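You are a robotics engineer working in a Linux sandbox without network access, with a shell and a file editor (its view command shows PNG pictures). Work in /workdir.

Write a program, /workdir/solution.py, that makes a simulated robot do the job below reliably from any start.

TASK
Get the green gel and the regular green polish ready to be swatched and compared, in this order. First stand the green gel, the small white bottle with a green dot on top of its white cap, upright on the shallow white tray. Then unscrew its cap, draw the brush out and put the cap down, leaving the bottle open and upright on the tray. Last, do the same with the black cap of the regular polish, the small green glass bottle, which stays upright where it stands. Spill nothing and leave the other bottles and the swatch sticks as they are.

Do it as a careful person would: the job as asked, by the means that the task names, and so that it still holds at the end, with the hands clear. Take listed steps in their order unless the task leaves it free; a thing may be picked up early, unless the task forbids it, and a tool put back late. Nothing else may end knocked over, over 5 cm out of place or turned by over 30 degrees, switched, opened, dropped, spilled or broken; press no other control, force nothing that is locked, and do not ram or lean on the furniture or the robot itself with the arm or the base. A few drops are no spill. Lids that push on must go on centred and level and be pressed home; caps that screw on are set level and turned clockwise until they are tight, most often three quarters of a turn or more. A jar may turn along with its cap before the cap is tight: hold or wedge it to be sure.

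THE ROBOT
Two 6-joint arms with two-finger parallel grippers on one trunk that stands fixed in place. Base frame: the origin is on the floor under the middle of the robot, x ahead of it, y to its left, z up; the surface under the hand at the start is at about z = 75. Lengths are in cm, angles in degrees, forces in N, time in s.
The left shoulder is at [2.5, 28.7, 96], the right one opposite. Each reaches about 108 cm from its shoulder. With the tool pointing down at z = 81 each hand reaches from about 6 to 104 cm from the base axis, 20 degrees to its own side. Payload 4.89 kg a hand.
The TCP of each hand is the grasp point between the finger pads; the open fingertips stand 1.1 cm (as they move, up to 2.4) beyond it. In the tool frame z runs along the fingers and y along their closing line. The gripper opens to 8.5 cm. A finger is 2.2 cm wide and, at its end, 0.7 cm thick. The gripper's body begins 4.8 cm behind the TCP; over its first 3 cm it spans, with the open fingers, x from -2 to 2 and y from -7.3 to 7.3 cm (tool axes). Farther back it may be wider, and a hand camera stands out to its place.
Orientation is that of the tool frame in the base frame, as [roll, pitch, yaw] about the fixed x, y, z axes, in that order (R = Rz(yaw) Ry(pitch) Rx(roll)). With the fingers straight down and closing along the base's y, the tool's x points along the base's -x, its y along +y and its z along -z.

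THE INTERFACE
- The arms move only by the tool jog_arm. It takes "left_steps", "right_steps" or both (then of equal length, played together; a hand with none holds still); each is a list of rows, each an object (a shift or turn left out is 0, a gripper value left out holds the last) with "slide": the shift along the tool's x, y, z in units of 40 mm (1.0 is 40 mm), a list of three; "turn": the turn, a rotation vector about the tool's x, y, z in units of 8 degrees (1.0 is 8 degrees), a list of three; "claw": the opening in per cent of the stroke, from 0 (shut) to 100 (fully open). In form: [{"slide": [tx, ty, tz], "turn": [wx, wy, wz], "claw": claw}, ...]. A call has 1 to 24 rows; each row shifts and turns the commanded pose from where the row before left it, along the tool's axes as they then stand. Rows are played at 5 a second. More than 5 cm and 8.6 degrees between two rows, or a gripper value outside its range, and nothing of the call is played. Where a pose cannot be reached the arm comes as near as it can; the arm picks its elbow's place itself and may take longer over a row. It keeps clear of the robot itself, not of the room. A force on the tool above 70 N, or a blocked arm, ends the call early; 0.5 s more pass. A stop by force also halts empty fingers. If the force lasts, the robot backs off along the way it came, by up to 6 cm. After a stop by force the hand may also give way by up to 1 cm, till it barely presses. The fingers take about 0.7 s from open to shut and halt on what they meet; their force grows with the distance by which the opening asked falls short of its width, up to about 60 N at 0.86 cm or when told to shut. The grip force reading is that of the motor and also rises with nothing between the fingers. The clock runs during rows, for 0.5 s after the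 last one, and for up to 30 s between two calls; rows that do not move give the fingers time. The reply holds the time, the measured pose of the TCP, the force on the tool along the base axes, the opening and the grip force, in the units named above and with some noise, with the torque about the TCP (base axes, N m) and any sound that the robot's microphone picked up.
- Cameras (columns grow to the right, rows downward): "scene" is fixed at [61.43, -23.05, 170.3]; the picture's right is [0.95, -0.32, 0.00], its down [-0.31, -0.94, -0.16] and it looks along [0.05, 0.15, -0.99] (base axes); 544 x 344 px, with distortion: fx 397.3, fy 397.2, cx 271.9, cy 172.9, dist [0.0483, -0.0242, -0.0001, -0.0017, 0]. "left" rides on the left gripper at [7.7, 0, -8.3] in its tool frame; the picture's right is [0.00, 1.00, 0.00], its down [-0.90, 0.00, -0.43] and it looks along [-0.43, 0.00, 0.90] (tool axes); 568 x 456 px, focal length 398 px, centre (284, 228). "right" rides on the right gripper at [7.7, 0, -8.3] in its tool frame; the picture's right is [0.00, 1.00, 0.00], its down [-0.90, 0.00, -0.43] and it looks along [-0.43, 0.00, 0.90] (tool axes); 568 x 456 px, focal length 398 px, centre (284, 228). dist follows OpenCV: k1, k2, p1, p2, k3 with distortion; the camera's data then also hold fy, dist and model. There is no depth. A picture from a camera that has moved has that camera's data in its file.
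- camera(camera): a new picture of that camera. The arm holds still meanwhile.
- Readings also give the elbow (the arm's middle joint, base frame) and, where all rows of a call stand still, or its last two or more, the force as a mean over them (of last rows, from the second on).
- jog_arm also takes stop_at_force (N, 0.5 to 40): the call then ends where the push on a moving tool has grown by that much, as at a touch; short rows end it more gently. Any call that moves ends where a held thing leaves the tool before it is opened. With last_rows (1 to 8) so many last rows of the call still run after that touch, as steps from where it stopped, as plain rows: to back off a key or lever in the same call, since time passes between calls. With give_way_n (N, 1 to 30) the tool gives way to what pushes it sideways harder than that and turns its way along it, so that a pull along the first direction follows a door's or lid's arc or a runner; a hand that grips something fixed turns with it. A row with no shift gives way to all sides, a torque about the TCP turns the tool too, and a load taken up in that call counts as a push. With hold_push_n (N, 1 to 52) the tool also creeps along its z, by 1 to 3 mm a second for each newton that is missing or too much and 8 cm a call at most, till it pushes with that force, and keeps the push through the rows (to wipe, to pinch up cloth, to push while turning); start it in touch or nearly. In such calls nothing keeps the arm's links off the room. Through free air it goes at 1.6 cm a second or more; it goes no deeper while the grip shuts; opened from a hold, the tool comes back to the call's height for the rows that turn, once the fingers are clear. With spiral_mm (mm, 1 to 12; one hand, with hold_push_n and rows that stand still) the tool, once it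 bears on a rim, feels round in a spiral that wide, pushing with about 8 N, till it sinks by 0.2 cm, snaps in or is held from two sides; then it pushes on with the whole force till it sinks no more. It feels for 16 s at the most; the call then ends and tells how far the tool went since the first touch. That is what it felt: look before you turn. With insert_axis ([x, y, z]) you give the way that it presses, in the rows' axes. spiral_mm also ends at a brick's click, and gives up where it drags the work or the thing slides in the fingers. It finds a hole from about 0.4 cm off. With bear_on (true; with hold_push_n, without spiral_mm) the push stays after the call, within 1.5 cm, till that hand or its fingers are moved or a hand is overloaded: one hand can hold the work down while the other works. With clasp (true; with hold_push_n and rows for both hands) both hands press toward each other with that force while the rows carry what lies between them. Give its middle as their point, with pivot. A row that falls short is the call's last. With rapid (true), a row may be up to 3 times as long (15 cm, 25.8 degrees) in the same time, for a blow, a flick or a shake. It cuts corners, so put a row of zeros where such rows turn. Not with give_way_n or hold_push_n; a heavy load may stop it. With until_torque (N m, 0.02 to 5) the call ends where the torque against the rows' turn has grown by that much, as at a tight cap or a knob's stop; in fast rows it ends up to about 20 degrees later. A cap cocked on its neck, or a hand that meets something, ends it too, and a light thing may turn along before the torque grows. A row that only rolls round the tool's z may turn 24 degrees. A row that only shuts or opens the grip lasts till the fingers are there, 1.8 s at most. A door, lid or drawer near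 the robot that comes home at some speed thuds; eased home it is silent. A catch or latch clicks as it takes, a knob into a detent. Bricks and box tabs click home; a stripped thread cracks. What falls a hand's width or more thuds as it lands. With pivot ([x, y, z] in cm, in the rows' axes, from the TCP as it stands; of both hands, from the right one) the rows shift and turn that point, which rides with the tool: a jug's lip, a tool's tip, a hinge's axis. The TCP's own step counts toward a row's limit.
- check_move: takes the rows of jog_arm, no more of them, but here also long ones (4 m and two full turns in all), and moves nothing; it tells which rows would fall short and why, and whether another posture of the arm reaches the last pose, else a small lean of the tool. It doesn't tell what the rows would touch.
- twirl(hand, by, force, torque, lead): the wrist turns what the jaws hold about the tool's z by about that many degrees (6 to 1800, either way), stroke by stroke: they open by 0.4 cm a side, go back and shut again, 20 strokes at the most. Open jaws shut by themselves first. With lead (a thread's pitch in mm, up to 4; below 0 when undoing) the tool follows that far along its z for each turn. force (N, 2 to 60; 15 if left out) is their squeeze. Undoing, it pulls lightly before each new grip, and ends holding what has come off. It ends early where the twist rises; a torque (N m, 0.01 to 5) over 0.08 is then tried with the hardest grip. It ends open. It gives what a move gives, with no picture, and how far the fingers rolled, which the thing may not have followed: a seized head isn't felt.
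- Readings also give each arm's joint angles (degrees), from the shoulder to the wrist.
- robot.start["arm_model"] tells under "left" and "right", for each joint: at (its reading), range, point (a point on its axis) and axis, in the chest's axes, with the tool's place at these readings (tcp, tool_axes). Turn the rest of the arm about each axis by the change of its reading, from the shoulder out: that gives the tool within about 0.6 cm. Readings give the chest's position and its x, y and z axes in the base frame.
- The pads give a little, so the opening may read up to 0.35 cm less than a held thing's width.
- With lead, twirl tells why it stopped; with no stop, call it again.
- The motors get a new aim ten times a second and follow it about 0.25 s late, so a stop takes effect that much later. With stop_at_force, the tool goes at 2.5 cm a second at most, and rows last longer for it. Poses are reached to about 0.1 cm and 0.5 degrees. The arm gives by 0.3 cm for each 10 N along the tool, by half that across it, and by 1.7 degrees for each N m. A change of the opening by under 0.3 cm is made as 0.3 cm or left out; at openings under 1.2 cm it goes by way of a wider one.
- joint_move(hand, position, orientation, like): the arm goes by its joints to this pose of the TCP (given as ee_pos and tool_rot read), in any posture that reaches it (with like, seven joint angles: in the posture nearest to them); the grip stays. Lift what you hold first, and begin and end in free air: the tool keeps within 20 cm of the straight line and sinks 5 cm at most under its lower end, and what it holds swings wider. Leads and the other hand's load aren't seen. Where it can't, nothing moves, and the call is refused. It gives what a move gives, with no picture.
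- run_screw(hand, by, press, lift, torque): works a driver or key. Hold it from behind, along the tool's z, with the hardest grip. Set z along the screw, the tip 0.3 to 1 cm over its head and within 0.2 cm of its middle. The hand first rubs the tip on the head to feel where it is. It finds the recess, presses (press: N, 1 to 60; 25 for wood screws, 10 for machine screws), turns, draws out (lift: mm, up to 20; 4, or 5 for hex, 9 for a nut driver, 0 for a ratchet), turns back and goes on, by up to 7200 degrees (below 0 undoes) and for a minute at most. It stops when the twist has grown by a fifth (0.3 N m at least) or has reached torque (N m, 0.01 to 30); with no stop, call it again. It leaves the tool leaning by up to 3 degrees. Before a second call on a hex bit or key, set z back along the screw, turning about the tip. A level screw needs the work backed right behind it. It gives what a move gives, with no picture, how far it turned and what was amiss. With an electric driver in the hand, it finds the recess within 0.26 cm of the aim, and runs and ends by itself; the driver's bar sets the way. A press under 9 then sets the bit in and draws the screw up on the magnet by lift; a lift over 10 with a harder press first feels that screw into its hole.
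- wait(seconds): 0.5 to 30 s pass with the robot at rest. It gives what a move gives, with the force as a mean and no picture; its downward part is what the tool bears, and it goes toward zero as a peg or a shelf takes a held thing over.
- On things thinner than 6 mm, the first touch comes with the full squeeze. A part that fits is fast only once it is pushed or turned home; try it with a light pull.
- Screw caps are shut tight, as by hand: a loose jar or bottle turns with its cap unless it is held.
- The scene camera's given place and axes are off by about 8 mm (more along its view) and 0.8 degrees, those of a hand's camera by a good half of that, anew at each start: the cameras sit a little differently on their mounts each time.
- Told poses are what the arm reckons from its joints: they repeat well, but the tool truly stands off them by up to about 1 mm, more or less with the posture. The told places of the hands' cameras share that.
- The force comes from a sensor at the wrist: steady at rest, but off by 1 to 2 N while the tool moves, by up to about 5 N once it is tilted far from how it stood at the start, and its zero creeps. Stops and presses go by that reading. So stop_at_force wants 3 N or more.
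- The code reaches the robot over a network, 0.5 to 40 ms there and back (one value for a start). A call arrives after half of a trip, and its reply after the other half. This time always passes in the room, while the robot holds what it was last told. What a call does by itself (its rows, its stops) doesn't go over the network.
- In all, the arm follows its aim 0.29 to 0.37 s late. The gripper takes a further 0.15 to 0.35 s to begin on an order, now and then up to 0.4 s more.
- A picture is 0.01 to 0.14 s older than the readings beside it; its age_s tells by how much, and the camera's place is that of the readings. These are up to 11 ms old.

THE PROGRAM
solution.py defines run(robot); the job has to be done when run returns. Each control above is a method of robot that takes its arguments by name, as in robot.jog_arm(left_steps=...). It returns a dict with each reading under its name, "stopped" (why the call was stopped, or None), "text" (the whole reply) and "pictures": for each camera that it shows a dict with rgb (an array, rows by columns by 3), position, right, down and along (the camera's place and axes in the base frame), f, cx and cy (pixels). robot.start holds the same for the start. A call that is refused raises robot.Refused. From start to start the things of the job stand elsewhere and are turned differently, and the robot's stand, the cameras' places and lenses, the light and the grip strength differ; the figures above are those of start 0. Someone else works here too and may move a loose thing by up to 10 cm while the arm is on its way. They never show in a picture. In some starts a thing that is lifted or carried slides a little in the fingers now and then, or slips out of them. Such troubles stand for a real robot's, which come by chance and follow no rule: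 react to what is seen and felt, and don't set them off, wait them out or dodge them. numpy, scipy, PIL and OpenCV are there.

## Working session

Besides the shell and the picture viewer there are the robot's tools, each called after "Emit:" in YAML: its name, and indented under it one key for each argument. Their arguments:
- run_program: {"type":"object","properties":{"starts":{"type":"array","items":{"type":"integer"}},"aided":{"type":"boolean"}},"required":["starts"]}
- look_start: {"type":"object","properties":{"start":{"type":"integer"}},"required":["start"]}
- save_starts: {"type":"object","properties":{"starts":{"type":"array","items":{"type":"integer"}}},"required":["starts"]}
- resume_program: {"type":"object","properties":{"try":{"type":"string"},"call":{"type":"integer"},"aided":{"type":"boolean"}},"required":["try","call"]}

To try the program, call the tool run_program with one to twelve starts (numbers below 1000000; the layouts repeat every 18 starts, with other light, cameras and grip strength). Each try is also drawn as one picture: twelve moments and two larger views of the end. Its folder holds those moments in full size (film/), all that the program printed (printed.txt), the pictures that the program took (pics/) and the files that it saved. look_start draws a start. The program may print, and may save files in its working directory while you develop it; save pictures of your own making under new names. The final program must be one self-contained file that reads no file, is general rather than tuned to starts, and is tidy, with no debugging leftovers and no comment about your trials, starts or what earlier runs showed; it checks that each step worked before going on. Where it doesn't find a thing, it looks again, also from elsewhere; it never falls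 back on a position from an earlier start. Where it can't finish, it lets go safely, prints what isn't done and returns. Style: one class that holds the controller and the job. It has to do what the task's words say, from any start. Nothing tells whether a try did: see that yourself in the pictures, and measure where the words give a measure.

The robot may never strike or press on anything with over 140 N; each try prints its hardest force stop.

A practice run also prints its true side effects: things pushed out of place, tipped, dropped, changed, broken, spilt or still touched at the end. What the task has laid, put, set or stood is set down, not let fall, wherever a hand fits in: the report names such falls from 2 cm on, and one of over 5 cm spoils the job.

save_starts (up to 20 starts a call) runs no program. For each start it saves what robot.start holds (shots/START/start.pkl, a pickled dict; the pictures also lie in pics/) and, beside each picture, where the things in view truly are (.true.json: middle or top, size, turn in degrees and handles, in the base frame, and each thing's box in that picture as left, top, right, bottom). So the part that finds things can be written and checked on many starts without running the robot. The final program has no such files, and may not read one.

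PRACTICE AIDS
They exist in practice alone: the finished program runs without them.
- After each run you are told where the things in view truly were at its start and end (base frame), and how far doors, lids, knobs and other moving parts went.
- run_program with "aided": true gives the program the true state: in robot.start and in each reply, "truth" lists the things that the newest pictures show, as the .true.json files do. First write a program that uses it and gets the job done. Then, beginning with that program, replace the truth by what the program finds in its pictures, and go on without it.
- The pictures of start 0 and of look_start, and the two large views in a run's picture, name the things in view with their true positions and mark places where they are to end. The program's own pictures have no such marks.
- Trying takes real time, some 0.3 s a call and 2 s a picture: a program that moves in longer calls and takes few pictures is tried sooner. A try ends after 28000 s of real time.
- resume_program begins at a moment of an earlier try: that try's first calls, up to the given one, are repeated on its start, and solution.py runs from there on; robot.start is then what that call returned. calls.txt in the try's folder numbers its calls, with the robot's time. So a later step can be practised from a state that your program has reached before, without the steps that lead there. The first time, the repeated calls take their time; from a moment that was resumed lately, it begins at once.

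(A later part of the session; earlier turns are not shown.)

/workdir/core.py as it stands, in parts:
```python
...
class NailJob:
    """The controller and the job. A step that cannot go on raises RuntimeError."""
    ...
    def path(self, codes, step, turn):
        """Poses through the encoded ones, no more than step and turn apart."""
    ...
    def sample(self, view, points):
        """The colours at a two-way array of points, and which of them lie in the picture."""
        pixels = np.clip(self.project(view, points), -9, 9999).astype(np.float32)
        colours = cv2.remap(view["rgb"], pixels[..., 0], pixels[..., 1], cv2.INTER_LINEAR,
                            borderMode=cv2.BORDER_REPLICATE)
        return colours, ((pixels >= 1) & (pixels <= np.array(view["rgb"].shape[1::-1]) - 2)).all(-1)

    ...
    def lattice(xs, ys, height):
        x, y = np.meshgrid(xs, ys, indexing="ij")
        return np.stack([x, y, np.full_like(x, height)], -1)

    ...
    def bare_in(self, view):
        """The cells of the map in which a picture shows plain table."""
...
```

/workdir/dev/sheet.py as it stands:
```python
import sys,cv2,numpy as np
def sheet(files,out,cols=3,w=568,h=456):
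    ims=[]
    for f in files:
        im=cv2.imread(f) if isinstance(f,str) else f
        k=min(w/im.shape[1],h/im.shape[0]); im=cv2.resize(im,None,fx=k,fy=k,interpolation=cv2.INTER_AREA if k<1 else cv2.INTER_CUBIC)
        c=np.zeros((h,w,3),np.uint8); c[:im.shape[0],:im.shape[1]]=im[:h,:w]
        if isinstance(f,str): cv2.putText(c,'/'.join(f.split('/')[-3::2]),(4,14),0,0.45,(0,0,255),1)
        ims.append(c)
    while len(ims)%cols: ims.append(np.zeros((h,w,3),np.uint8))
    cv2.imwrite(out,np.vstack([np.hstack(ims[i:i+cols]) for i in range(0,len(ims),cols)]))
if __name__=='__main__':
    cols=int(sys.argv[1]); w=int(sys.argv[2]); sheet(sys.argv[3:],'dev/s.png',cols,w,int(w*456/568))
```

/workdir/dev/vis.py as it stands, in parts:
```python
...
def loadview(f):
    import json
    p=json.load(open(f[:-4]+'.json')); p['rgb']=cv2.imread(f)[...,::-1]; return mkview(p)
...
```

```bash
        for hand in HANDS:
            self.grip(hand, STROKE)
            self.park(hand)
        for hand in HANDS:
            views.append(self.view_from(hand, [70, 36 * SIDE[hand], TABLE + 33], 98))
            views.append(self.view_from(hand, [68, 10 * SIDE[hand], TABLE + 32], 98))
            self.park(hand)
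            views.append(self.look(hand))
        views = [view for view in views if view is not None]
        self.find_tray([self.look("scene")] + views)
        for view in views:
            for dot in self.dots_in(view, "polish", TABLE + CAP_TOP):
                self.foot["polish"] = dot - CAP_TOP * UP
        self.draw_map(np.any([self.bare_in(view) for view in views], axis=0))

    def draw_map(self, bare):
        """Keep the distances to the end of the bare table and to unknown things on it."""
        cells = self.lattice(GRID_X, GRID_Y, TABLE)
        beside_tray = self.outside_tray(cells.reshape(-1, 3)).reshape(bare.shape)
        bare = bare & (beside_tray > 0)
        if bare.sum() * CELL ** 2 < 500:
            raise RuntimeError("no bare table is to be seen")
        edge = np.where(bare.any(0), GRID_X[bare.argmax(0)], np.inf)
        edge = ndimage.minimum_filter1d(edge, round(60 / CELL))
        known = bare | (beside_tray < 3) | (cells[..., 0] < np.minimum(edge, 60) + 3)
        for spot in [*self.foot.values(), *self.caps.values()]:
            known |= np.linalg.norm(cells[..., :2] - spot[:2], axis=-1) < 6
        clutter = ndimage.binary_opening(~known, np.ones((4, 4)))
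        self.bare_room = ndimage.distance_transform_edt(np.pad(bare, 1))[1:-1, 1:-1] * CELL
        self.clutter_room = ndimage.distance_transform_edt(~clutter) * CELL

    def find_tray(self, views):
        for view in views:
            score, middle, turn = self.tray_in(view, (65, -5), 45, range(0, 180, 5), 0.5)
            if score > 0.6:
                self.tray = (middle, turn)
                self.check_tray([view for view in views if view["camera"] in HANDS], 4)
                return
        raise RuntimeError("the tray is not to be seen")

    def check_tray(self, views, reach):
        """Bring the tray's place up to date from pictures; False if none shows it."""
        middle, turn = self.tray
        turns = np.arange(-6, 7, 2) + turn if reach < 5 else range(0, 180, 4)
        score, middle, turn = max((self.tray_in(view, middle, reach, turns, 0.25) for view in views),
                                  key=lambda match: match[0])
        if score > 0.5:
            self.tray = (middle, turn)
        return score > 0.5

    def floor_under(self, spot):
        return TABLE + (TRAY_FLOOR if self.outside_tray(spot)[0] < 0 else 0.05)

    def search(self, name):
        """Look for a closed, upright bottle from one place after another, the likeliest first."""
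        spots = [(88, -10), (66, 10), (62, -15), (95, -20), (92, 8), (75, -30), (70, 30), (100, -8)]
        if name in self.foot:
            spots.insert(0, self.foot.pop(name)[:2])
        for x, y in spots:
            hand = "left" if y > 5 else "right"
            self.park(OTHER[hand])
            self.grip(hand, STROKE)
            view = self.view_from(hand, [min(x - 4, 76), y, TABLE + 24], 95 if x < 80 else 80)
            for dot in self.dots_in(view, name, TABLE + CAP_TOP) if view else []:
                self.foot[name] = np.r_[dot[:2], self.floor_under(dot)]
                return True
        return False

    def pinpoint(self, hand, name, back, axes, rolls, height=CAP_TOP):
        """Measure a bottle's place by circling the camera round it; False if it is not still there."""
        guess = self.foot[name] + height * UP
        marks = []
        for roll in rolls:
            rolled = axes @ Rotation.from_euler("z", roll, degrees=True).as_matrix()
            if not self.travel(hand, guess - back * axes[:, 2], rolled):
                continue
            self.jog(hand, [{}, {}])
            view = self.look(hand)
            dot = self.dot_near(view, name, guess, 2.5)
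            if dot is not None:
                marks.append((view, self.project(view, dot)))
        if len(marks) < 2:
            return False
        mounts, dot, misfit = self.fit_sightings(self.sightings + [(guess, marks)])
        if misfit > 5:
            return False
        self.sightings.append((guess, marks))
        self.mount.update(zip(HANDS, mounts))
        self.foot[name] = np.r_[dot[:2], self.floor_under(dot)]
        return True

    def still_there(self, hand, name, within):
        """Whether the hand's camera shows the bottle where it was; notes a new place if not."""
        dot = self.dot_near(self.look(hand), name, self.foot[name] + CAP_TOP * UP, 15)
        if dot is None:
            return False
        if np.linalg.norm((dot - self.foot[name])[:2]) < within:
            return True
        self.foot[name] = np.r_[dot[:2], self.floor_under(dot)]
        return False

    # ---------------------------------------------------------- moving the gel

    def pick_pose(self, foot, axes):
        return foot + PICK_HEIGHT * UP - PICK_REACH * axes[:, 2], axes

    def plan_pick(self):
        """The hand and the steepest tool axes that reach the gel's cap and the tray."""
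        foot, goal = self.foot["gel"], np.r_[self.tray[0], TABLE]
        for dip, hand in itertools.product((75, 65, 55, 48), ("right", "left")):
            axes = self.facing(self.bearing(foot - self.arms[hand]["base"]) - 8 * -SIDE[hand], dip)
            poses = [self.pick_pose(spot, axes) for spot in (foot, foot + 9 * UP, foot - 9 * axes[:, 2], goal)]
            if all(self.links(hand, *pose, slack=2.5) for pose in poses):
                return hand, axes
        raise RuntimeError("the gel is out of reach")

    def pick_gel(self):
        """Take the gel by its cap; the hand that holds it, or None."""
        hand, axes = self.plan_pick()
        self.park(OTHER[hand])
        self.grip(hand, STROKE)
        place = self.pick_pose(self.foot["gel"], axes)[0]
        for side in (-4, 4):
            self.view_from(hand, [min(place[0] - 10, 80), place[1] + side, TABLE + 22], 82)
        if not self.pinpoint(hand, "gel", 8, axes, (-55, 55, 0)):
            return None
        self.grip(hand, 3.6)
        place = self.pick_pose(self.foot["gel"], axes)[0]
        self.move(hand, place - 4.5 * axes[:, 2], axes)
        if self.still_there(hand, "gel", 0.5) and self.move(hand, place, axes, 1.0, stop_at_force=5):
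            self.grip(hand, 0)
            if 1.4 < self.gap(hand) < 2.2:
                return hand
            self.grip(hand, 3.6)
        self.move(hand, place - 9 * axes[:, 2], axes)
        return None

    def holds_cap(self, hand):
        self.jog(hand, [{}, {}, {}])
        return self.gap(hand) > 1.3

    def carry_gel(self, hand):
        """Carry the held gel to the middle of the tray and set it down; False if it is lost."""
        place, axes = self.pose(hand)
        foot = self.foot.pop("gel")
        grasp = place - foot
        goal = np.r_[self.tray[0], TABLE + TRAY_FLOOR]
        for spot in (foot, foot - [14, 0, 0], goal):
            self.move(hand, spot + grasp + CARRY_HEIGHT * UP, axes, 1.5)
            if not self.holds_cap(hand):
                self.foot["gel"] = np.r_[(self.pose(hand)[0] - grasp)[:2], TABLE]
                self.shift(hand, 10 * UP)
                return False
        self.look(OTHER[hand])
        self.look(hand)
        self.move(hand, goal + grasp - 0.3 * UP, axes, 0.15, stop_at_force=3)
        self.foot["gel"] = goal
        self.grip(hand, 3.6)
        self.shift(hand, -9 * axes[:, 2], 1.5)
        return True

    def stand_gel(self):
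        for _ in range(6):
            if not self.search("gel"):
                raise RuntimeError("the gel is not to be seen standing anywhere")
            if self.outside_tray(self.foot["gel"])[0] < -4:
                return
            hand = self.pick_gel()
            if hand:
                self.carry_gel(hand)
        raise RuntimeError("the gel does not get onto the tray")

    # -------------------------------------------------------- opening a bottle

    def hold_poses(self, foot, heading):
        """The holding hand's poses: above and behind the bottle, behind it, and at it."""
        axes = self.facing(heading, HOLD_DIP, 180)
        place = foot + HOLD_HEIGHT * UP - HOLD_REACH * axes[:, 2]
        back = -self.level(heading)
        return [(place + offset, axes) for offset in (7 * back + 9 * UP, 5 * back + 2 * UP, 0 * UP)]

    def twist_poses(self, foot, heading, roll):
        """The twisting hand's poses at both ends of its stroke, at the cap and drawn up."""
        return [(foot + (TWIST_HEIGHT + lift) * UP, self.facing(heading, 90, roll + swing))
                for lift, swing in ((0, TWIST_SWING), (0, 0), (0, -TWIST_SWING), (7, 0))]

    def plan_opening(self, name):
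        """The holding hand, its heading and the other hand's roll that leave the most room."""
        foot, plans = self.foot[name], []
        for holder, heading, roll in itertools.product(HANDS, range(-180, 180, 10), (0, 180)):
            hold, twist = self.hold_poses(foot, heading), self.twist_poses(foot, heading, roll)
            room = min(self.room(holder, hold[1:], skip=name, partner=twist[1]),
                       self.room(OTHER[holder], twist, skip=name, partner=hold[-1]) + 1.5)
            awkward = abs((heading + 85 * SIDE[holder] + 180) % 360 - 180)
            if room > -1.5 and awkward < 100 and self.links(holder, *hold[0]):
                plans.append((min(room, 3) - awkward / 60 - roll / 600, holder, heading, roll))
        if not plans:
            raise RuntimeError(f"the two hands cannot both reach the {name}")
        return max(plans)[1:]

    def take_hold(self, name):
        """Hold a bottle's body from the side; the plan that was followed, or None."""
        holder, heading, roll = self.plan_opening(name)
        self.park(OTHER[holder])
        self.grip(holder, 6.5)
        outward = self.bearing(self.foot[name] - self.arms[holder]["base"])
        dip = next((dip for dip in (90, 75, 60) if self.links(
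            holder, self.foot[name] + 17 * UP, self.facing(outward, dip), slack=2)), 50)
        rolls = np.array([60, 0, -60]) * SIDE[holder]
        if not self.pinpoint(holder, name, 8, self.facing(outward, dip), rolls):
            return None
        above, behind, at = self.hold_poses(self.foot[name], heading)
        if not self.travel(holder, *above):
            raise RuntimeError(f"the {holder} hand finds no way to the {name}")
        if (self.still_there(holder, name, 0.7) and self.move(holder, *behind)
                and self.still_there(holder, name, 0.6) and self.move(holder, *at, 1.0, stop_at_force=6)):
            self.grip(holder, 0)
            if abs(self.gap(holder) - 2 * BODY_RADIUS) < 0.4:
                return holder, heading, roll
            self.grip(holder, 6.5)
        self.move(holder, *behind)
        self.move(holder, *above)
        return None

    def pull_force(self, hand, by):
        """How much harder the cap holds the hand back after a small lift."""
        before = self.force(hand)[2]
        self.jog(hand, [{"slide": [0, 0, -by / 4]}, {}, {}, {}])
        return before - self.force(hand)[2]

    def unscrew(self, hand):
        """Turn the cap stroke by stroke until a light pull lifts it; ends holding it."""
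        def swing(angle, count, rise=0.0):
            return [{"turn": [0, 0, angle / count / 8], "slide": [0, 0, -rise / count / 4]}] * count

        self.jog(hand, swing(TWIST_SWING, 3))
        for _ in range(16):
            self.grip(hand, 0)
            if not 1.4 < self.gap(hand) < 2.2:
                raise RuntimeError("the fingers miss the cap")
            if not self.jog(hand, swing(-2 * TWIST_SWING, 8, PITCH * TWIST_SWING / 180) + [{}, {}, {}]):
                raise RuntimeError("the cap does not turn")
            lifted = 0.3
            if self.pull_force(hand, 0.3) < 2:
                lifted += 0.3
                if self.pull_force(hand, 0.3) < 2:
                    self.jog(hand, swing(TWIST_SWING, 6))
                    return
            self.jog(hand, [{"slide": [0, 0, lifted / 4]}, {"claw": 100 * 3.0 / STROKE}])
            self.jog(hand, swing(2 * TWIST_SWING, 5))
        raise RuntimeError("the cap does not come off")

    def plan_laying(self, hand, name):
        """A pose that lays the held cap on bare table, and a route to just above it."""
        start = self.pose(hand)
        spots = self.lattice(GRID_X[::4], GRID_Y[::4], TABLE).reshape(-1, 3)
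        free = np.minimum(self.read_map(self.bare_room, spots), self.outside_tray(spots))
        cost = np.linalg.norm(spots[:, :2] - start[0][:2], axis=1) + 4 * np.maximum(9 - free, 0)
        for other, foot in self.foot.items():
            wanted = 12 if other == name or other in self.opened else 22
            cost += 4 * np.maximum(wanted - np.linalg.norm(spots[:, :2] - foot[:2], axis=1), 0)
        for spot in self.caps.values():
            cost += 8 * np.maximum(10 - np.linalg.norm(spots[:, :2] - spot[:2], axis=1), 0)
        order = [index for index in np.argsort(cost) if free[index] > 5]
        for spot, veer in itertools.product(spots[order], (0, 15, -15, 30, -30, 50, 70)):
            heading = -SIDE[hand] * (90 + veer)
            axes = self.facing(heading, LAY_DIP, 180)
            place = spot - 3.5 * self.level(heading) + LAY_HEIGHT * UP
            gripper = self.gripper(hand, place, axes)
            if self.outside_tray(gripper).min() > 3 and self.room(hand, [(place, axes)]) > 2:
                codes = self.route(hand, start, (place + 3 * UP, axes))
                if codes is not None:
                    return spot, (place, axes), codes
        raise RuntimeError("there is no free place for the cap")

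    def lay_cap(self, hand, name):
        """Lay the held cap on the table; False if it is lost on the way."""
        spot, (place, axes), codes = self.plan_laying(hand, name)
        self.follow(hand, self.path(codes, 2, 8))
        if not self.holds_cap(hand):
            return False
        self.look(hand)
        self.move(hand, place, axes, 0.3, stop_at_force=4)
        self.grip(hand, 2.4)
        self.grip(hand, 4.0)
        self.caps[name] = spot
        self.shift(hand, 7 * UP - 2 * axes[:, 2], 1.5)
        self.look(hand)
        return True

    def open_bottle(self, name):
        for attempt in range(5):
            if (attempt or name not in self.foot) and not self.search(name):
                raise RuntimeError(f"the {name} is not to be seen standing anywhere")
            plan = self.take_hold(name)
            if plan:
                break
        else:
            raise RuntimeError(f"the hand gets no hold of the {name}")
        holder, heading, roll = plan
        hand, axes = OTHER[holder], self.facing(heading, 90, roll)
        self.grip(hand, 3.6)
        if not self.pinpoint(hand, name, 7, axes, (-TWIST_SWING, TWIST_SWING, 0)):
            raise RuntimeError(f"the {name}'s cap is not to be seen")
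        place = self.foot[name] + TWIST_HEIGHT * UP
        self.move(hand, place + 3.5 * UP, axes)
        self.move(hand, place, axes, 1.0, stop_at_force=5)
        self.unscrew(hand)
        self.shift(hand, 6 * UP, 0.6)
        self.opened.add(name)
        self.load[hand] = HELD_CAP
        self.look(holder)
        laid = self.holds_cap(hand) and self.lay_cap(hand, name)
        self.load[hand] = HELD_CAP[:0]
        self.park(hand)
        self.grip(holder, 3.8)
        self.grip(holder, 6.5)
        above, behind, _ = self.hold_poses(self.foot[name], heading)
        self.move(holder, *behind, 1.0)
        self.look(holder)
        self.move(holder, *above)
        self.park(holder)
        if not laid:
            raise RuntimeError("cap lost")

    def run(self):
        try:
            self.survey()
            self.stand_gel()
            self.open_bottle("gel")
            self.open_bottle("polish")
            print("done")
        except (RuntimeError, self.robot.Refused) as error:
            print("not done:", error)
            self.look("scene")


def run(robot):
    NailJob(robot).run()
E
cat > dev/hooks.py <<'E'


# ---- dev hooks
import functools, pickle, time, traceback
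_Base = NailJob
LOG = open("log.txt", "w")
def _fmt(v):
    if isinstance(v, np.ndarray): return str(np.round(v, 2).tolist()) if v.size < 7 else "arr"
    if isinstance(v, dict): return "{..}"
    if isinstance(v, (tuple, list)): return "(" + ",".join(_fmt(x) for x in v[:4]) + ")"
    if isinstance(v, (float, np.floating)): return f"{v:.2f}"
    return str(v)
def _log(*a):
    print(*a, file=LOG, flush=True)
class _Spy:
    def __init__(s, r): s.r = r; s.start = r.start; s.Refused = r.Refused; s.n = 0; s.truth = {}
    def __getattr__(s, name):
        def call(**k):
            out = getattr(s.r, name)(**k); s.n += 1
            extra = [l for l in out["text"].split("\n") if not l.startswith(("left_", "right_", "chest", "time", "taken", "left joints", "right joints", "every row"))]
            if extra or out["stopped"]: _log(f"   #{s.n} !! {name} t={out.get('time')}", out["stopped"], extra)
            if name == "camera": _log(f"   #{s.n} pic {k['camera']}")
            for t in out.get("truth", []):
                key = t["name"]
                if key == "brush cap" and (t["centre"][0] > 76 or t.get("tilt", 0) < 5): continue
                if key in ("green gel bottle", "white swatch tray", "green polish bottle", "brush cap"):
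                    val = (t["centre"], t.get("yaw"), t.get("tilt"))
                    if key == "brush cap": key += str(round(t["centre"][1] / 8))
                    old = s.truth.get(key)
                    if old is None or np.linalg.norm(np.subtract(old[0], val[0])) > 0.15 or abs(old[2] - val[2]) > 2:
                        s.truth[key] = val; _log(f"   #{s.n} TRUE {t['name']} {val}")
            return out
        return call
def _wrap(name):
    f = getattr(_Base, name)
    @functools.wraps(f)
    def g(self, *a, **k):
        t = time.time(); r = f(self, *a, **k)
        _log(f"#{self.robot.n} t={self.state['time']} {name}{_fmt(a)} -> {_fmt(r)} [{time.time()-t:.0f}s]", {n: _fmt(v) for n, v in self.foot.items()} if name in ("pinpoint", "search", "survey", "still_there") else "",
             _fmt(self.tray) if "tray" in name else "", (self.gap(a[0]), _fmt(self.force(a[0]))) if name in ("grip", "pull_force") else "")
        return r
    setattr(_Base, name, g)
for _n in "survey check_tray search pinpoint fit_sightings still_there plan_pick pick_gel carry_gel plan_opening take_hold grip pull_force plan_laying lay_cap open_bottle".split() + EXTRA:
    if hasattr(_Base, _n): _wrap(_n)
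def run(robot):
    job = _Base(_Spy(robot))
    try: job.run()
    finally:
        _log("mounts", _fmt(job.mount["left"]), _fmt(job.mount["right"]))
        pickle.dump({k: v for k, v in job.__dict__.items() if k not in ("robot", "sightings", "state")}, open("job.pkl", "wb"))
E
cat > dev/mk.sh <<'E'
#!/bin/bash
cd /workdir; cp core.py solution.py
if [ "$1" = hooks ]; then echo "EXTRA = '${2}'.split()" >> solution.py; cat dev/hooks.py >> solution.py; fi
python3 -m py_compile solution.py
E
chmod +x dev/mk.sh; dev/mk.sh hooks
```

```text
joint [120.37897891  18.45635619 107.28428191]
end [129.98292895 -11.8383394  109.067741  ]
```

Emit:
run_program:
  starts: [0]
  aided: true

```text
start 0: the program ran to its end; ended at 407 s after 253 calls; force stops 0; side effects: none; picture: runs/009_start0/film.png
truly, at the start (base frame, cm): green gel bottle middle [98.1, -14.6, 77.7], turned -117.0 degrees; white swatch tray middle [64.6, -22.6, 75.6], turned 179.0 degrees; green polish bottle middle [71.0, 5.0, 77.6], turned -90.0 degrees; brush cap middle [71.0, 5.0, 79.2], turned -90.0 degrees; lint-free wipe middle [83.9, -44.1, 75.0], its own corners [[81.1, -40.6, 75.0], [80.5, -46.8, 75.1], [86.7, -47.6, 75.0], [87.3, -41.5, 75.1]], 100% lying open; lint-free wipe middle [85.6, -36.6, 75.0], its own corners [[82.2, -33.7, 75.0], [82.8, -39.9, 75.0], [89.0, -39.5, 75.0], [88.4, -33.3, 75.0]], 100% lying open; drill switch middle [83.5, -55.9, 77.3], slid to 0.0 (shut 0.0, open 0.7); nail drill middle [83.5, -57.0, 76.0], turned -90.0 degrees; purple swatch stick middle [87.6, -28.5, 75.3], turned -178.0 degrees; cleanser dispenser lid middle [98.2, -37.5, 85.0], turned to 0.0 degrees (shut 0.0, open 125.0); yellow swatch stick middle [89.5, 12.6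, 75.3], turned 179.0 degrees; orange swatch stick middle [88.2, -25.3, 75.3], turned 178.0 degrees
truly, at the end (base frame, cm): green gel bottle middle [65.1, -21.9, 78.0], turned -117.0 degrees; white swatch tray middle [64.6, -22.6, 75.6], turned 179.0 degrees; green polish bottle middle [70.9, 5.0, 77.6], turned -89.0 degrees; brush cap middle [66.3, -39.4, 75.9], turned -31.0 degrees
truly, parts that move: drill switch slides from 0 (shut) to 7 (open) mm: 0 at the start, 0 to 0 on the way, 0 at the end; cleanser dispenser lid turns from 0 (shut) to 125 (open) degrees: 0 at the start, 0 to 0 on the way, 0 at the end; curing lamp tray slides from 0 (shut) to 125 (open) mm: 0 at the start, 0 to 0 on the way, 0 at the end; thirty second button slides from 0 (shut) to 2 (open) mm: -0 at the start, -0 to -0 on the way, -0 at the end; sixty second button slides from 0 (shut) to 2 (open) mm: -0 at the start, -0 to -0 on the way, -0 at the end; ninety-nine second button slides from 0 (shut) to 2 (open) mm: -0 at the start, -0 to -0 on the way, -0 at the end; dryer fan turns from 0 (shut) to 360 (open) degrees: -0 at the start, -0 to -0 on the way, -0 at the end; remover dispenser lid turns from 0 (shut) to 125 (open) degrees: 0 at the start, 0 to 0 on the way, 0 at the end
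done
```

```bash
cd /workdir; d=$(ls -d runs/* | tail -1); grep -v ' pic ' $d/log.txt | cut -c1-200
```

```text
   #1 TRUE green gel bottle ([98.1, -14.6, 77.7], -117.0, 0)
   #1 TRUE white swatch tray ([64.6, -22.6, 75.6], 179.0, 0)
   #1 TRUE green polish bottle ([71.0, 5.0, 77.6], -90.0, 0)
#2 t=2.9 grip(left,8.50) -> None [5s]   (8.53, '[0.03, -0.05, 0.03]')
#5 t=7.2 grip(right,8.50) -> None [4s]   (8.53, '[0.16, 0.01, -0.15]')
#19 t=22.5 check_tray(({..},{..},{..},{..}),4) -> True [0s]  ([65.0, -22.0],0) 
#19 t=22.5 survey() -> None [42s] {'polish': '[71.23, 5.15, 75.0]'}  
#22 t=27.3 grip(right,8.50) -> None [3s]   (8.53, '[0.45, 0.4, -0.37]')
#24 t=30.0 search(gel) -> True [12s] {'polish': '[71.23, 5.15, 75.0]', 'gel': '[98.82, -14.73, 75.05]'}  
#24 t=30.0 plan_pick() -> (right,arr) [0s]   
#27 t=33.4 grip(right,8.50) -> None [3s]   (8.53, '[-0.47, -0.38, 0.24]')
#40 t=49.9 fit_sightings((([98.82, -14.73, 82.75],(({..},[300.5, 231.32]),({..},[275.2, 219.79]),({..},[288.44, 220.82]))))) -> (arr,[98.05, -14.6, 82.76],0.89) [0s]   
#40 t=49.9 pinpoint(right,gel,8,arr) -> True [25s] {'polish': '[71.23, 5.15, 75.0]', 'gel': '[98.05, -14.6, 75.05]'}  
#42 t=53.0 grip(right,3.60) -> None [5s]   (3.64, '[0.0, -0.17, 0.77]')
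#44 t=54.3 still_there(right,gel,0.50) -> True [1s] {'polish': '[71.23, 5.15, 75.0]', 'gel': '[98.05, -14.6, 75.05]'}  
#47 t=59.9 grip(right,0) -> None [9s]   (1.87, '[-0.14, 0.37, 1.15]')
#47 t=59.9 pick_gel() -> right [58s]   
   #48 TRUE green gel bottle ([98.2, -14.6, 80.4], -117.0, 0)
   #50 TRUE green gel bottle ([84.1, -14.6, 80.4], -117.0, 0)
   #52 TRUE green gel bottle ([65.1, -21.9, 80.5], -117.0, 0)
   #56 !! jog_arm t=76.3 stopped in row 20 (right hand): the force on the tool changed by as much as was asked; the commanded pose now lies on the row's line, as far along as the tool got ["stopped in
   #56 TRUE green gel bottle ([65.1, -21.9, 78.0], -117.0, 0)
#58 t=78.9 grip(right,3.60) -> None [5s]   (3.64, '[-0.26, -0.17, 1.41]')
#59 t=81.0 carry_gel(right) -> True [59s]   
#62 t=85.2 grip(right,8.50) -> None [5s]   (8.47, '[-0.33, 0.12, 0.72]')
#64 t=87.1 search(gel) -> True [11s] {'polish': '[71.23, 5.15, 75.0]', 'gel': '[65.29, -21.92, 75.2]'}  
#64 t=87.1 plan_opening(gel) -> (right,80,0) [0s]   
#67 t=91.1 grip(right,6.50) -> None [5s]   (6.49, '[-0.23, 0.04, -0.83]')
#76 t=103.3 fit_sightings((([98.82, -14.73, 82.75],(({..},[300.5, 231.32]),({..},[275.2, 219.79]),({..},[288.44, 220.82]))),([65.29, -21.92, 82.9],(({..},[287.58, 232.8]),({..},[284.63, 227.16]),({..}
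#76 t=103.3 pinpoint(right,gel,8,arr) -> True [23s] {'polish': '[71.23, 5.15, 75.0]', 'gel': '[65.09, -21.91, 75.2]'}  
#78 t=107.1 still_there(right,gel,0.70) -> True [1s] {'polish': '[71.23, 5.15, 75.0]', 'gel': '[65.09, -21.91, 75.2]'}  
#80 t=108.8 still_there(right,gel,0.60) -> True [1s] {'polish': '[71.23, 5.15, 75.0]', 'gel': '[65.09, -21.91, 75.2]'}  
#83 t=114.8 grip(right,0) -> None [8s]   (3.23, '[-0.49, 0.82, -0.25]')
#83 t=114.8 take_hold(gel) -> (right,80,0) [53s]   
#85 t=118.0 grip(left,3.60) -> None [10s]   (3.6, '[-0.19, 0.41, 0.38]')
#94 t=132.2 fit_sightings((([98.82, -14.73, 82.75],(({..},[300.5, 231.32]),({..},[275.2, 219.79]),({..},[288.44, 220.82]))),([65.29, -21.92, 82.9],(({..},[287.58, 232.8]),({..},[284.63, 227.16]),({..}
#94 t=132.2 pinpoint(left,gel,7,arr) -> True [40s] {'polish': '[71.23, 5.15, 75.0]', 'gel': '[65.08, -21.77, 75.2]'}  
#99 t=140.0 grip(left,0) -> None [8s]   (1.84, '[0.82, -1.07, -0.04]')
#101 t=144.4 pull_force(left,0.30) -> 5.34 [3s]   (1.84, '[0.94, -0.88, -5.28]')
#105 t=150.4 grip(left,0) -> None [9s]   (1.84, '[0.22, -0.44, -0.08]')
#107 t=154.8 pull_force(left,0.30) -> 5.79 [4s]   (1.84, '[1.03, -0.65, -5.79]')
#111 t=160.7 grip(left,0) -> None [7s]   (1.84, '[0.11, -0.32, -0.12]')
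#113 t=165.1 pull_force(left,0.30) -> 5.72 [4s]   (1.84, '[1.05, -0.35, -5.93]')
#117 t=171.5 grip(left,0) -> None [10s]   (1.84, '[-0.22, 0.03, -0.22]')
#119 t=175.9 pull_force(left,0.30) -> 5.71 [4s]   (1.84, '[0.83, -0.41, -5.94]')
#123 t=181.9 grip(left,0) -> None [8s]   (1.84, '[-0.47, 0.55, -0.36]')
#125 t=186.3 pull_force(left,0.30) -> 5.83 [4s]   (1.84, '[0.67, -0.33, -6.21]')
#129 t=192.4 grip(left,0) -> None [8s]   (1.84, '[0.28, -0.21, 0.28]')
#131 t=196.8 pull_force(left,0.30) -> 5.68 [4s]   (1.84, '[0.97, -0.19, -5.69]')
#135 t=202.8 grip(left,0) -> None [8s]   (1.84, '[0.6, -0.07, 0.08]')
#137 t=207.2 pull_force(left,0.30) -> 0.19 [10s]   (1.84, '[-0.1, -0.08, -0.22]')
#138 t=208.7 pull_force(left,0.30) -> 0.08 [6s]   (1.84, '[-0.16, 0.24, -0.3]')
#142 t=214.9 plan_laying(left,gel) -> ([58.0, -8.0, 75.0],([58.91, -4.62, 77.82],arr),([65.01, -21.82, 90.26, -0.41, -0.03, -99.7],[65.01, -21.82, 90.26, -0.41, -0.03, -99.7],[58.91, -4.62, 90.26, -67
   #143 TRUE brush cap ([58.1, -7.8, 79.6], 131.0, 70)
   #146 TRUE brush cap ([58.1, -7.8, 76.7], 131.0, 70)
   #147 TRUE brush cap ([58.1, -8.6, 75.9], 164.0, 91)
#148 t=226.2 grip(left,2.40) -> None [7s]   (2.35, '[-0.95, -3.06, -1.04]')
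   #149 TRUE brush cap ([58.3, -8.6, 75.9], 164.0, 91)
#150 t=229.0 grip(left,4.00) -> None [8s]   (3.94, '[-0.95, -3.01, -1.08]')
#152 t=231.1 lay_cap(left,gel) -> True [52s]   
#155 t=237.9 grip(right,3.80) -> None [4s]   (3.81, '[0.23, 0.92, -0.07]')
#157 t=240.8 grip(right,6.50) -> None [4s]   (6.53, '[0.23, 0.96, -0.05]')
#161 t=249.3 open_bottle(gel) -> None [446s]   
#161 t=249.3 plan_opening(polish) -> (left,-80,0) [0s]   
#164 t=253.7 grip(left,6.50) -> None [4s]   (6.56, '[-0.19, -0.08, 0.43]')
#173 t=266.7 fit_sightings((([98.82, -14.73, 82.75],(({..},[300.5, 231.32]),({..},[275.2, 219.79]),({..},[288.44, 220.82]))),([65.29, -21.92, 82.9],(({..},[287.58, 232.8]),({..},[284.63, 227.16]),({..
#173 t=266.7 pinpoint(left,polish,8,arr) -> True [21s] {'polish': '[70.91, 5.1, 75.05]', 'gel': '[65.08, -21.77, 75.2]'}  
#175 t=270.7 still_there(left,polish,0.70) -> True [1s] {'polish': '[70.91, 5.1, 75.05]', 'gel': '[65.08, -21.77, 75.2]'}  
#177 t=272.5 still_there(left,polish,0.60) -> True [1s] {'polish': '[70.91, 5.1, 75.05]', 'gel': '[65.08, -21.77, 75.2]'}  
#180 t=278.4 grip(left,0) -> None [7s]   (3.2, '[-1.48, -2.55, -1.63]')
#180 t=278.4 take_hold(polish) -> (left,-80,0) [49s]   
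#182 t=281.2 grip(right,3.60) -> None [7s]   (3.6, '[0.09, 0.18, -0.14]')
#191 t=294.2 fit_sightings((([98.82, -14.73, 82.75],(({..},[300.5, 231.32]),({..},[275.2, 219.79]),({..},[288.44, 220.82]))),([65.29, -21.92, 82.9],(({..},[287.58, 232.8]),({..},[284.63, 227.16]),({..
#191 t=294.2 pinpoint(right,polish,7,arr) -> True [36s] {'polish': '[70.89, 5.0, 75.05]', 'gel': '[65.08, -21.77, 75.2]'}  
#196 t=302.1 grip(right,0) -> None [5s]   (1.84, '[0.65, -0.01, 0.56]')
   #198 TRUE green polish bottle ([70.9, 5.0, 77.8], -90.0, 0)
#198 t=306.5 pull_force(right,0.30) -> 4.54 [3s]   (1.84, '[0.52, 0.42, -3.89]')
   #199 TRUE green polish bottle ([70.9, 5.0, 77.6], -90.0, 0)
#202 t=312.4 grip(right,0) -> None [5s]   (1.84, '[-0.3, 0.07, 0.37]')
   #204 TRUE green polish bottle ([70.9, 5.0, 77.8], -90.0, 0)
#204 t=316.8 pull_force(right,0.30) -> 4.30 [3s]   (1.84, '[0.68, 0.45, -4.24]')
   #205 TRUE green polish bottle ([70.9, 5.0, 77.6], -90.0, 0)
#208 t=322.8 grip(right,0) -> None [6s]   (1.84, '[-0.45, 0.55, 0.55]')
   #210 TRUE green polish bottle ([70.9, 5.0, 77.8], -90.0, 0)
#210 t=327.2 pull_force(right,0.30) -> 4.53 [4s]   (1.84, '[0.67, 0.75, -4.34]')
   #211 TRUE green polish bottle ([70.9, 5.0, 77.6], -90.0, 0)
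#214 t=333.4 grip(right,0) -> None [5s]   (1.84, '[0.79, 0.02, 0.22]')
   #216 TRUE green polish bottle ([70.9, 5.0, 77.8], -90.0, 0)
#216 t=337.9 pull_force(right,0.30) -> 4.30 [3s]   (1.84, '[1.08, 0.33, -3.97]')
   #217 TRUE green polish bottle ([70.9, 5.0, 77.6], -90.0, 0)
#220 t=343.9 grip(right,0) -> None [7s]   (1.84, '[0.28, -0.16, -0.07]')
   #222 TRUE green polish bottle ([70.9, 5.0, 77.8], -89.0, 0)
#222 t=348.3 pull_force(right,0.30) -> 4.60 [3s]   (1.84, '[0.92, 0.56, -4.37]')
   #223 TRUE green polish bottle ([70.9, 5.0, 77.6], -89.0, 0)
#226 t=354.3 grip(right,0) -> None [6s]   (1.84, '[1.07, -0.15, 0.47]')
#228 t=358.8 pull_force(right,0.30) -> 0.73 [5s]   (1.84, '[0.52, 0.32, -0.53]')
#229 t=360.3 pull_force(right,0.30) -> 0.07 [6s]   (1.84, '[0.59, 0.29, -0.6]')
#233 t=366.4 plan_laying(right,polish) -> ([66.0, -40.0, 75.0],([64.25, -43.03, 77.82],arr),([70.9, 4.93, 90.05, -0.1, -0.02, 100.2],[70.9, 4.93, 90.05, -0.1, -0.02, 100.2],[64.25, -43.03, 90.05, 60.1
   #234 TRUE brush cap ([66.1, -38.1, 88.4], -14.0, 67)
   #235 TRUE brush cap ([65.9, -39.9, 79.3], -16.0, 70)
   #238 TRUE brush cap ([65.9, -40.0, 76.4], -16.0, 70)
   #239 TRUE brush cap ([66.3, -39.4, 75.9], -31.0, 91)
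#240 t=382.4 grip(right,2.40) -> None [5s]   (2.35, '[0.5, 1.37, 0.56]')
#242 t=385.0 grip(right,4.00) -> None [4s]   (4.05, '[0.51, 1.36, 0.55]')
#244 t=387.1 lay_cap(right,polish) -> True [40s]   
#247 t=395.8 grip(left,3.80) -> None [3s]   (3.81, '[-1.64, -2.85, -1.68]')
#249 t=398.4 grip(left,6.50) -> None [3s]   (6.49, '[-1.67, -2.87, -1.68]')
#253 t=407.0 open_bottle(polish) -> None [320s]   
mounts [0.59, 0.19, 0.05, -0.08, 0.19, 0.0] [0.03, -0.16, -0.0, 0.06, 0.01, -0.0]
```

```bash
cd /workdir
ls runs/009_start0/pics/*.png | xargs -n1 basename | tr '\n' ' '
cat > dev/t3.py <<'E'
import sys,glob,pickle; sys.path.insert(0,'dev'); sys.path.insert(0,'.')
from vis import loadview
from sheet import sheet
import numpy as np,cv2,core
j=core.NailJob.__new__(core.NailJob); j.__dict__.update(pickle.load(open('runs/009_start0/job.pkl','rb')))
fs=sorted(glob.glob('runs/009_start0/pics/*.png'))[3:]
ims=[]
for f in fs[:6]:
    w=loadview(f); b=j.bare_in(w); col,seen=j.sample(w,j.lattice(core.GRID_X,core.GRID_Y,75.)); im=col[...,::-1].astype(np.uint8).copy(); im[~seen]=0; im[b,1]=200; ims.append(im)
ims.append(cv2.cvtColor(np.clip(j.bare_room*20,0,255).astype(np.uint8),cv2.COLOR_GRAY2BGR)); ims.append(cv2.cvtColor(np.clip(j.clutter_room*20,0,255).astype(np.uint8),cv2.COLOR_GRAY2BGR))
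sheet(ims,'dev/a.png',4,400,238)
sheet([fs[i] for i in (8,9,10,11,14,15,16,17)],'dev/b.png',4,400,321)
cv2.imwrite('dev/s.png',np.vstack([cv2.imread('dev/a.png'),cv2.imread('dev/b.png')]))
E
python3 dev/t3.py
```

```text
000_left.png 000_right.png 000_scene.png 010_left.png 012_left.png 014_left.png 017_right.png 019_right.png 021_right.png 022_scene.png 028_right.png 033_right.png 036_right.png 039_right.png 043_right.png 046_right.png 051_right.png 064_left.png 065_right.png 076_right.png 084_right.png 087_right.png 091_right.png 094_right.png 096_right.png 106_left.png 109_left.png 113_left.png 168_right.png 173_left.png 181_left.png 188_right.png 198_left.png 201_left.png 204_left.png 206_left.png 209_left.png 217_right.png 221_right.png 224_right.png 269_left.png 275_right.png 282_right.png 290_left.png 
```

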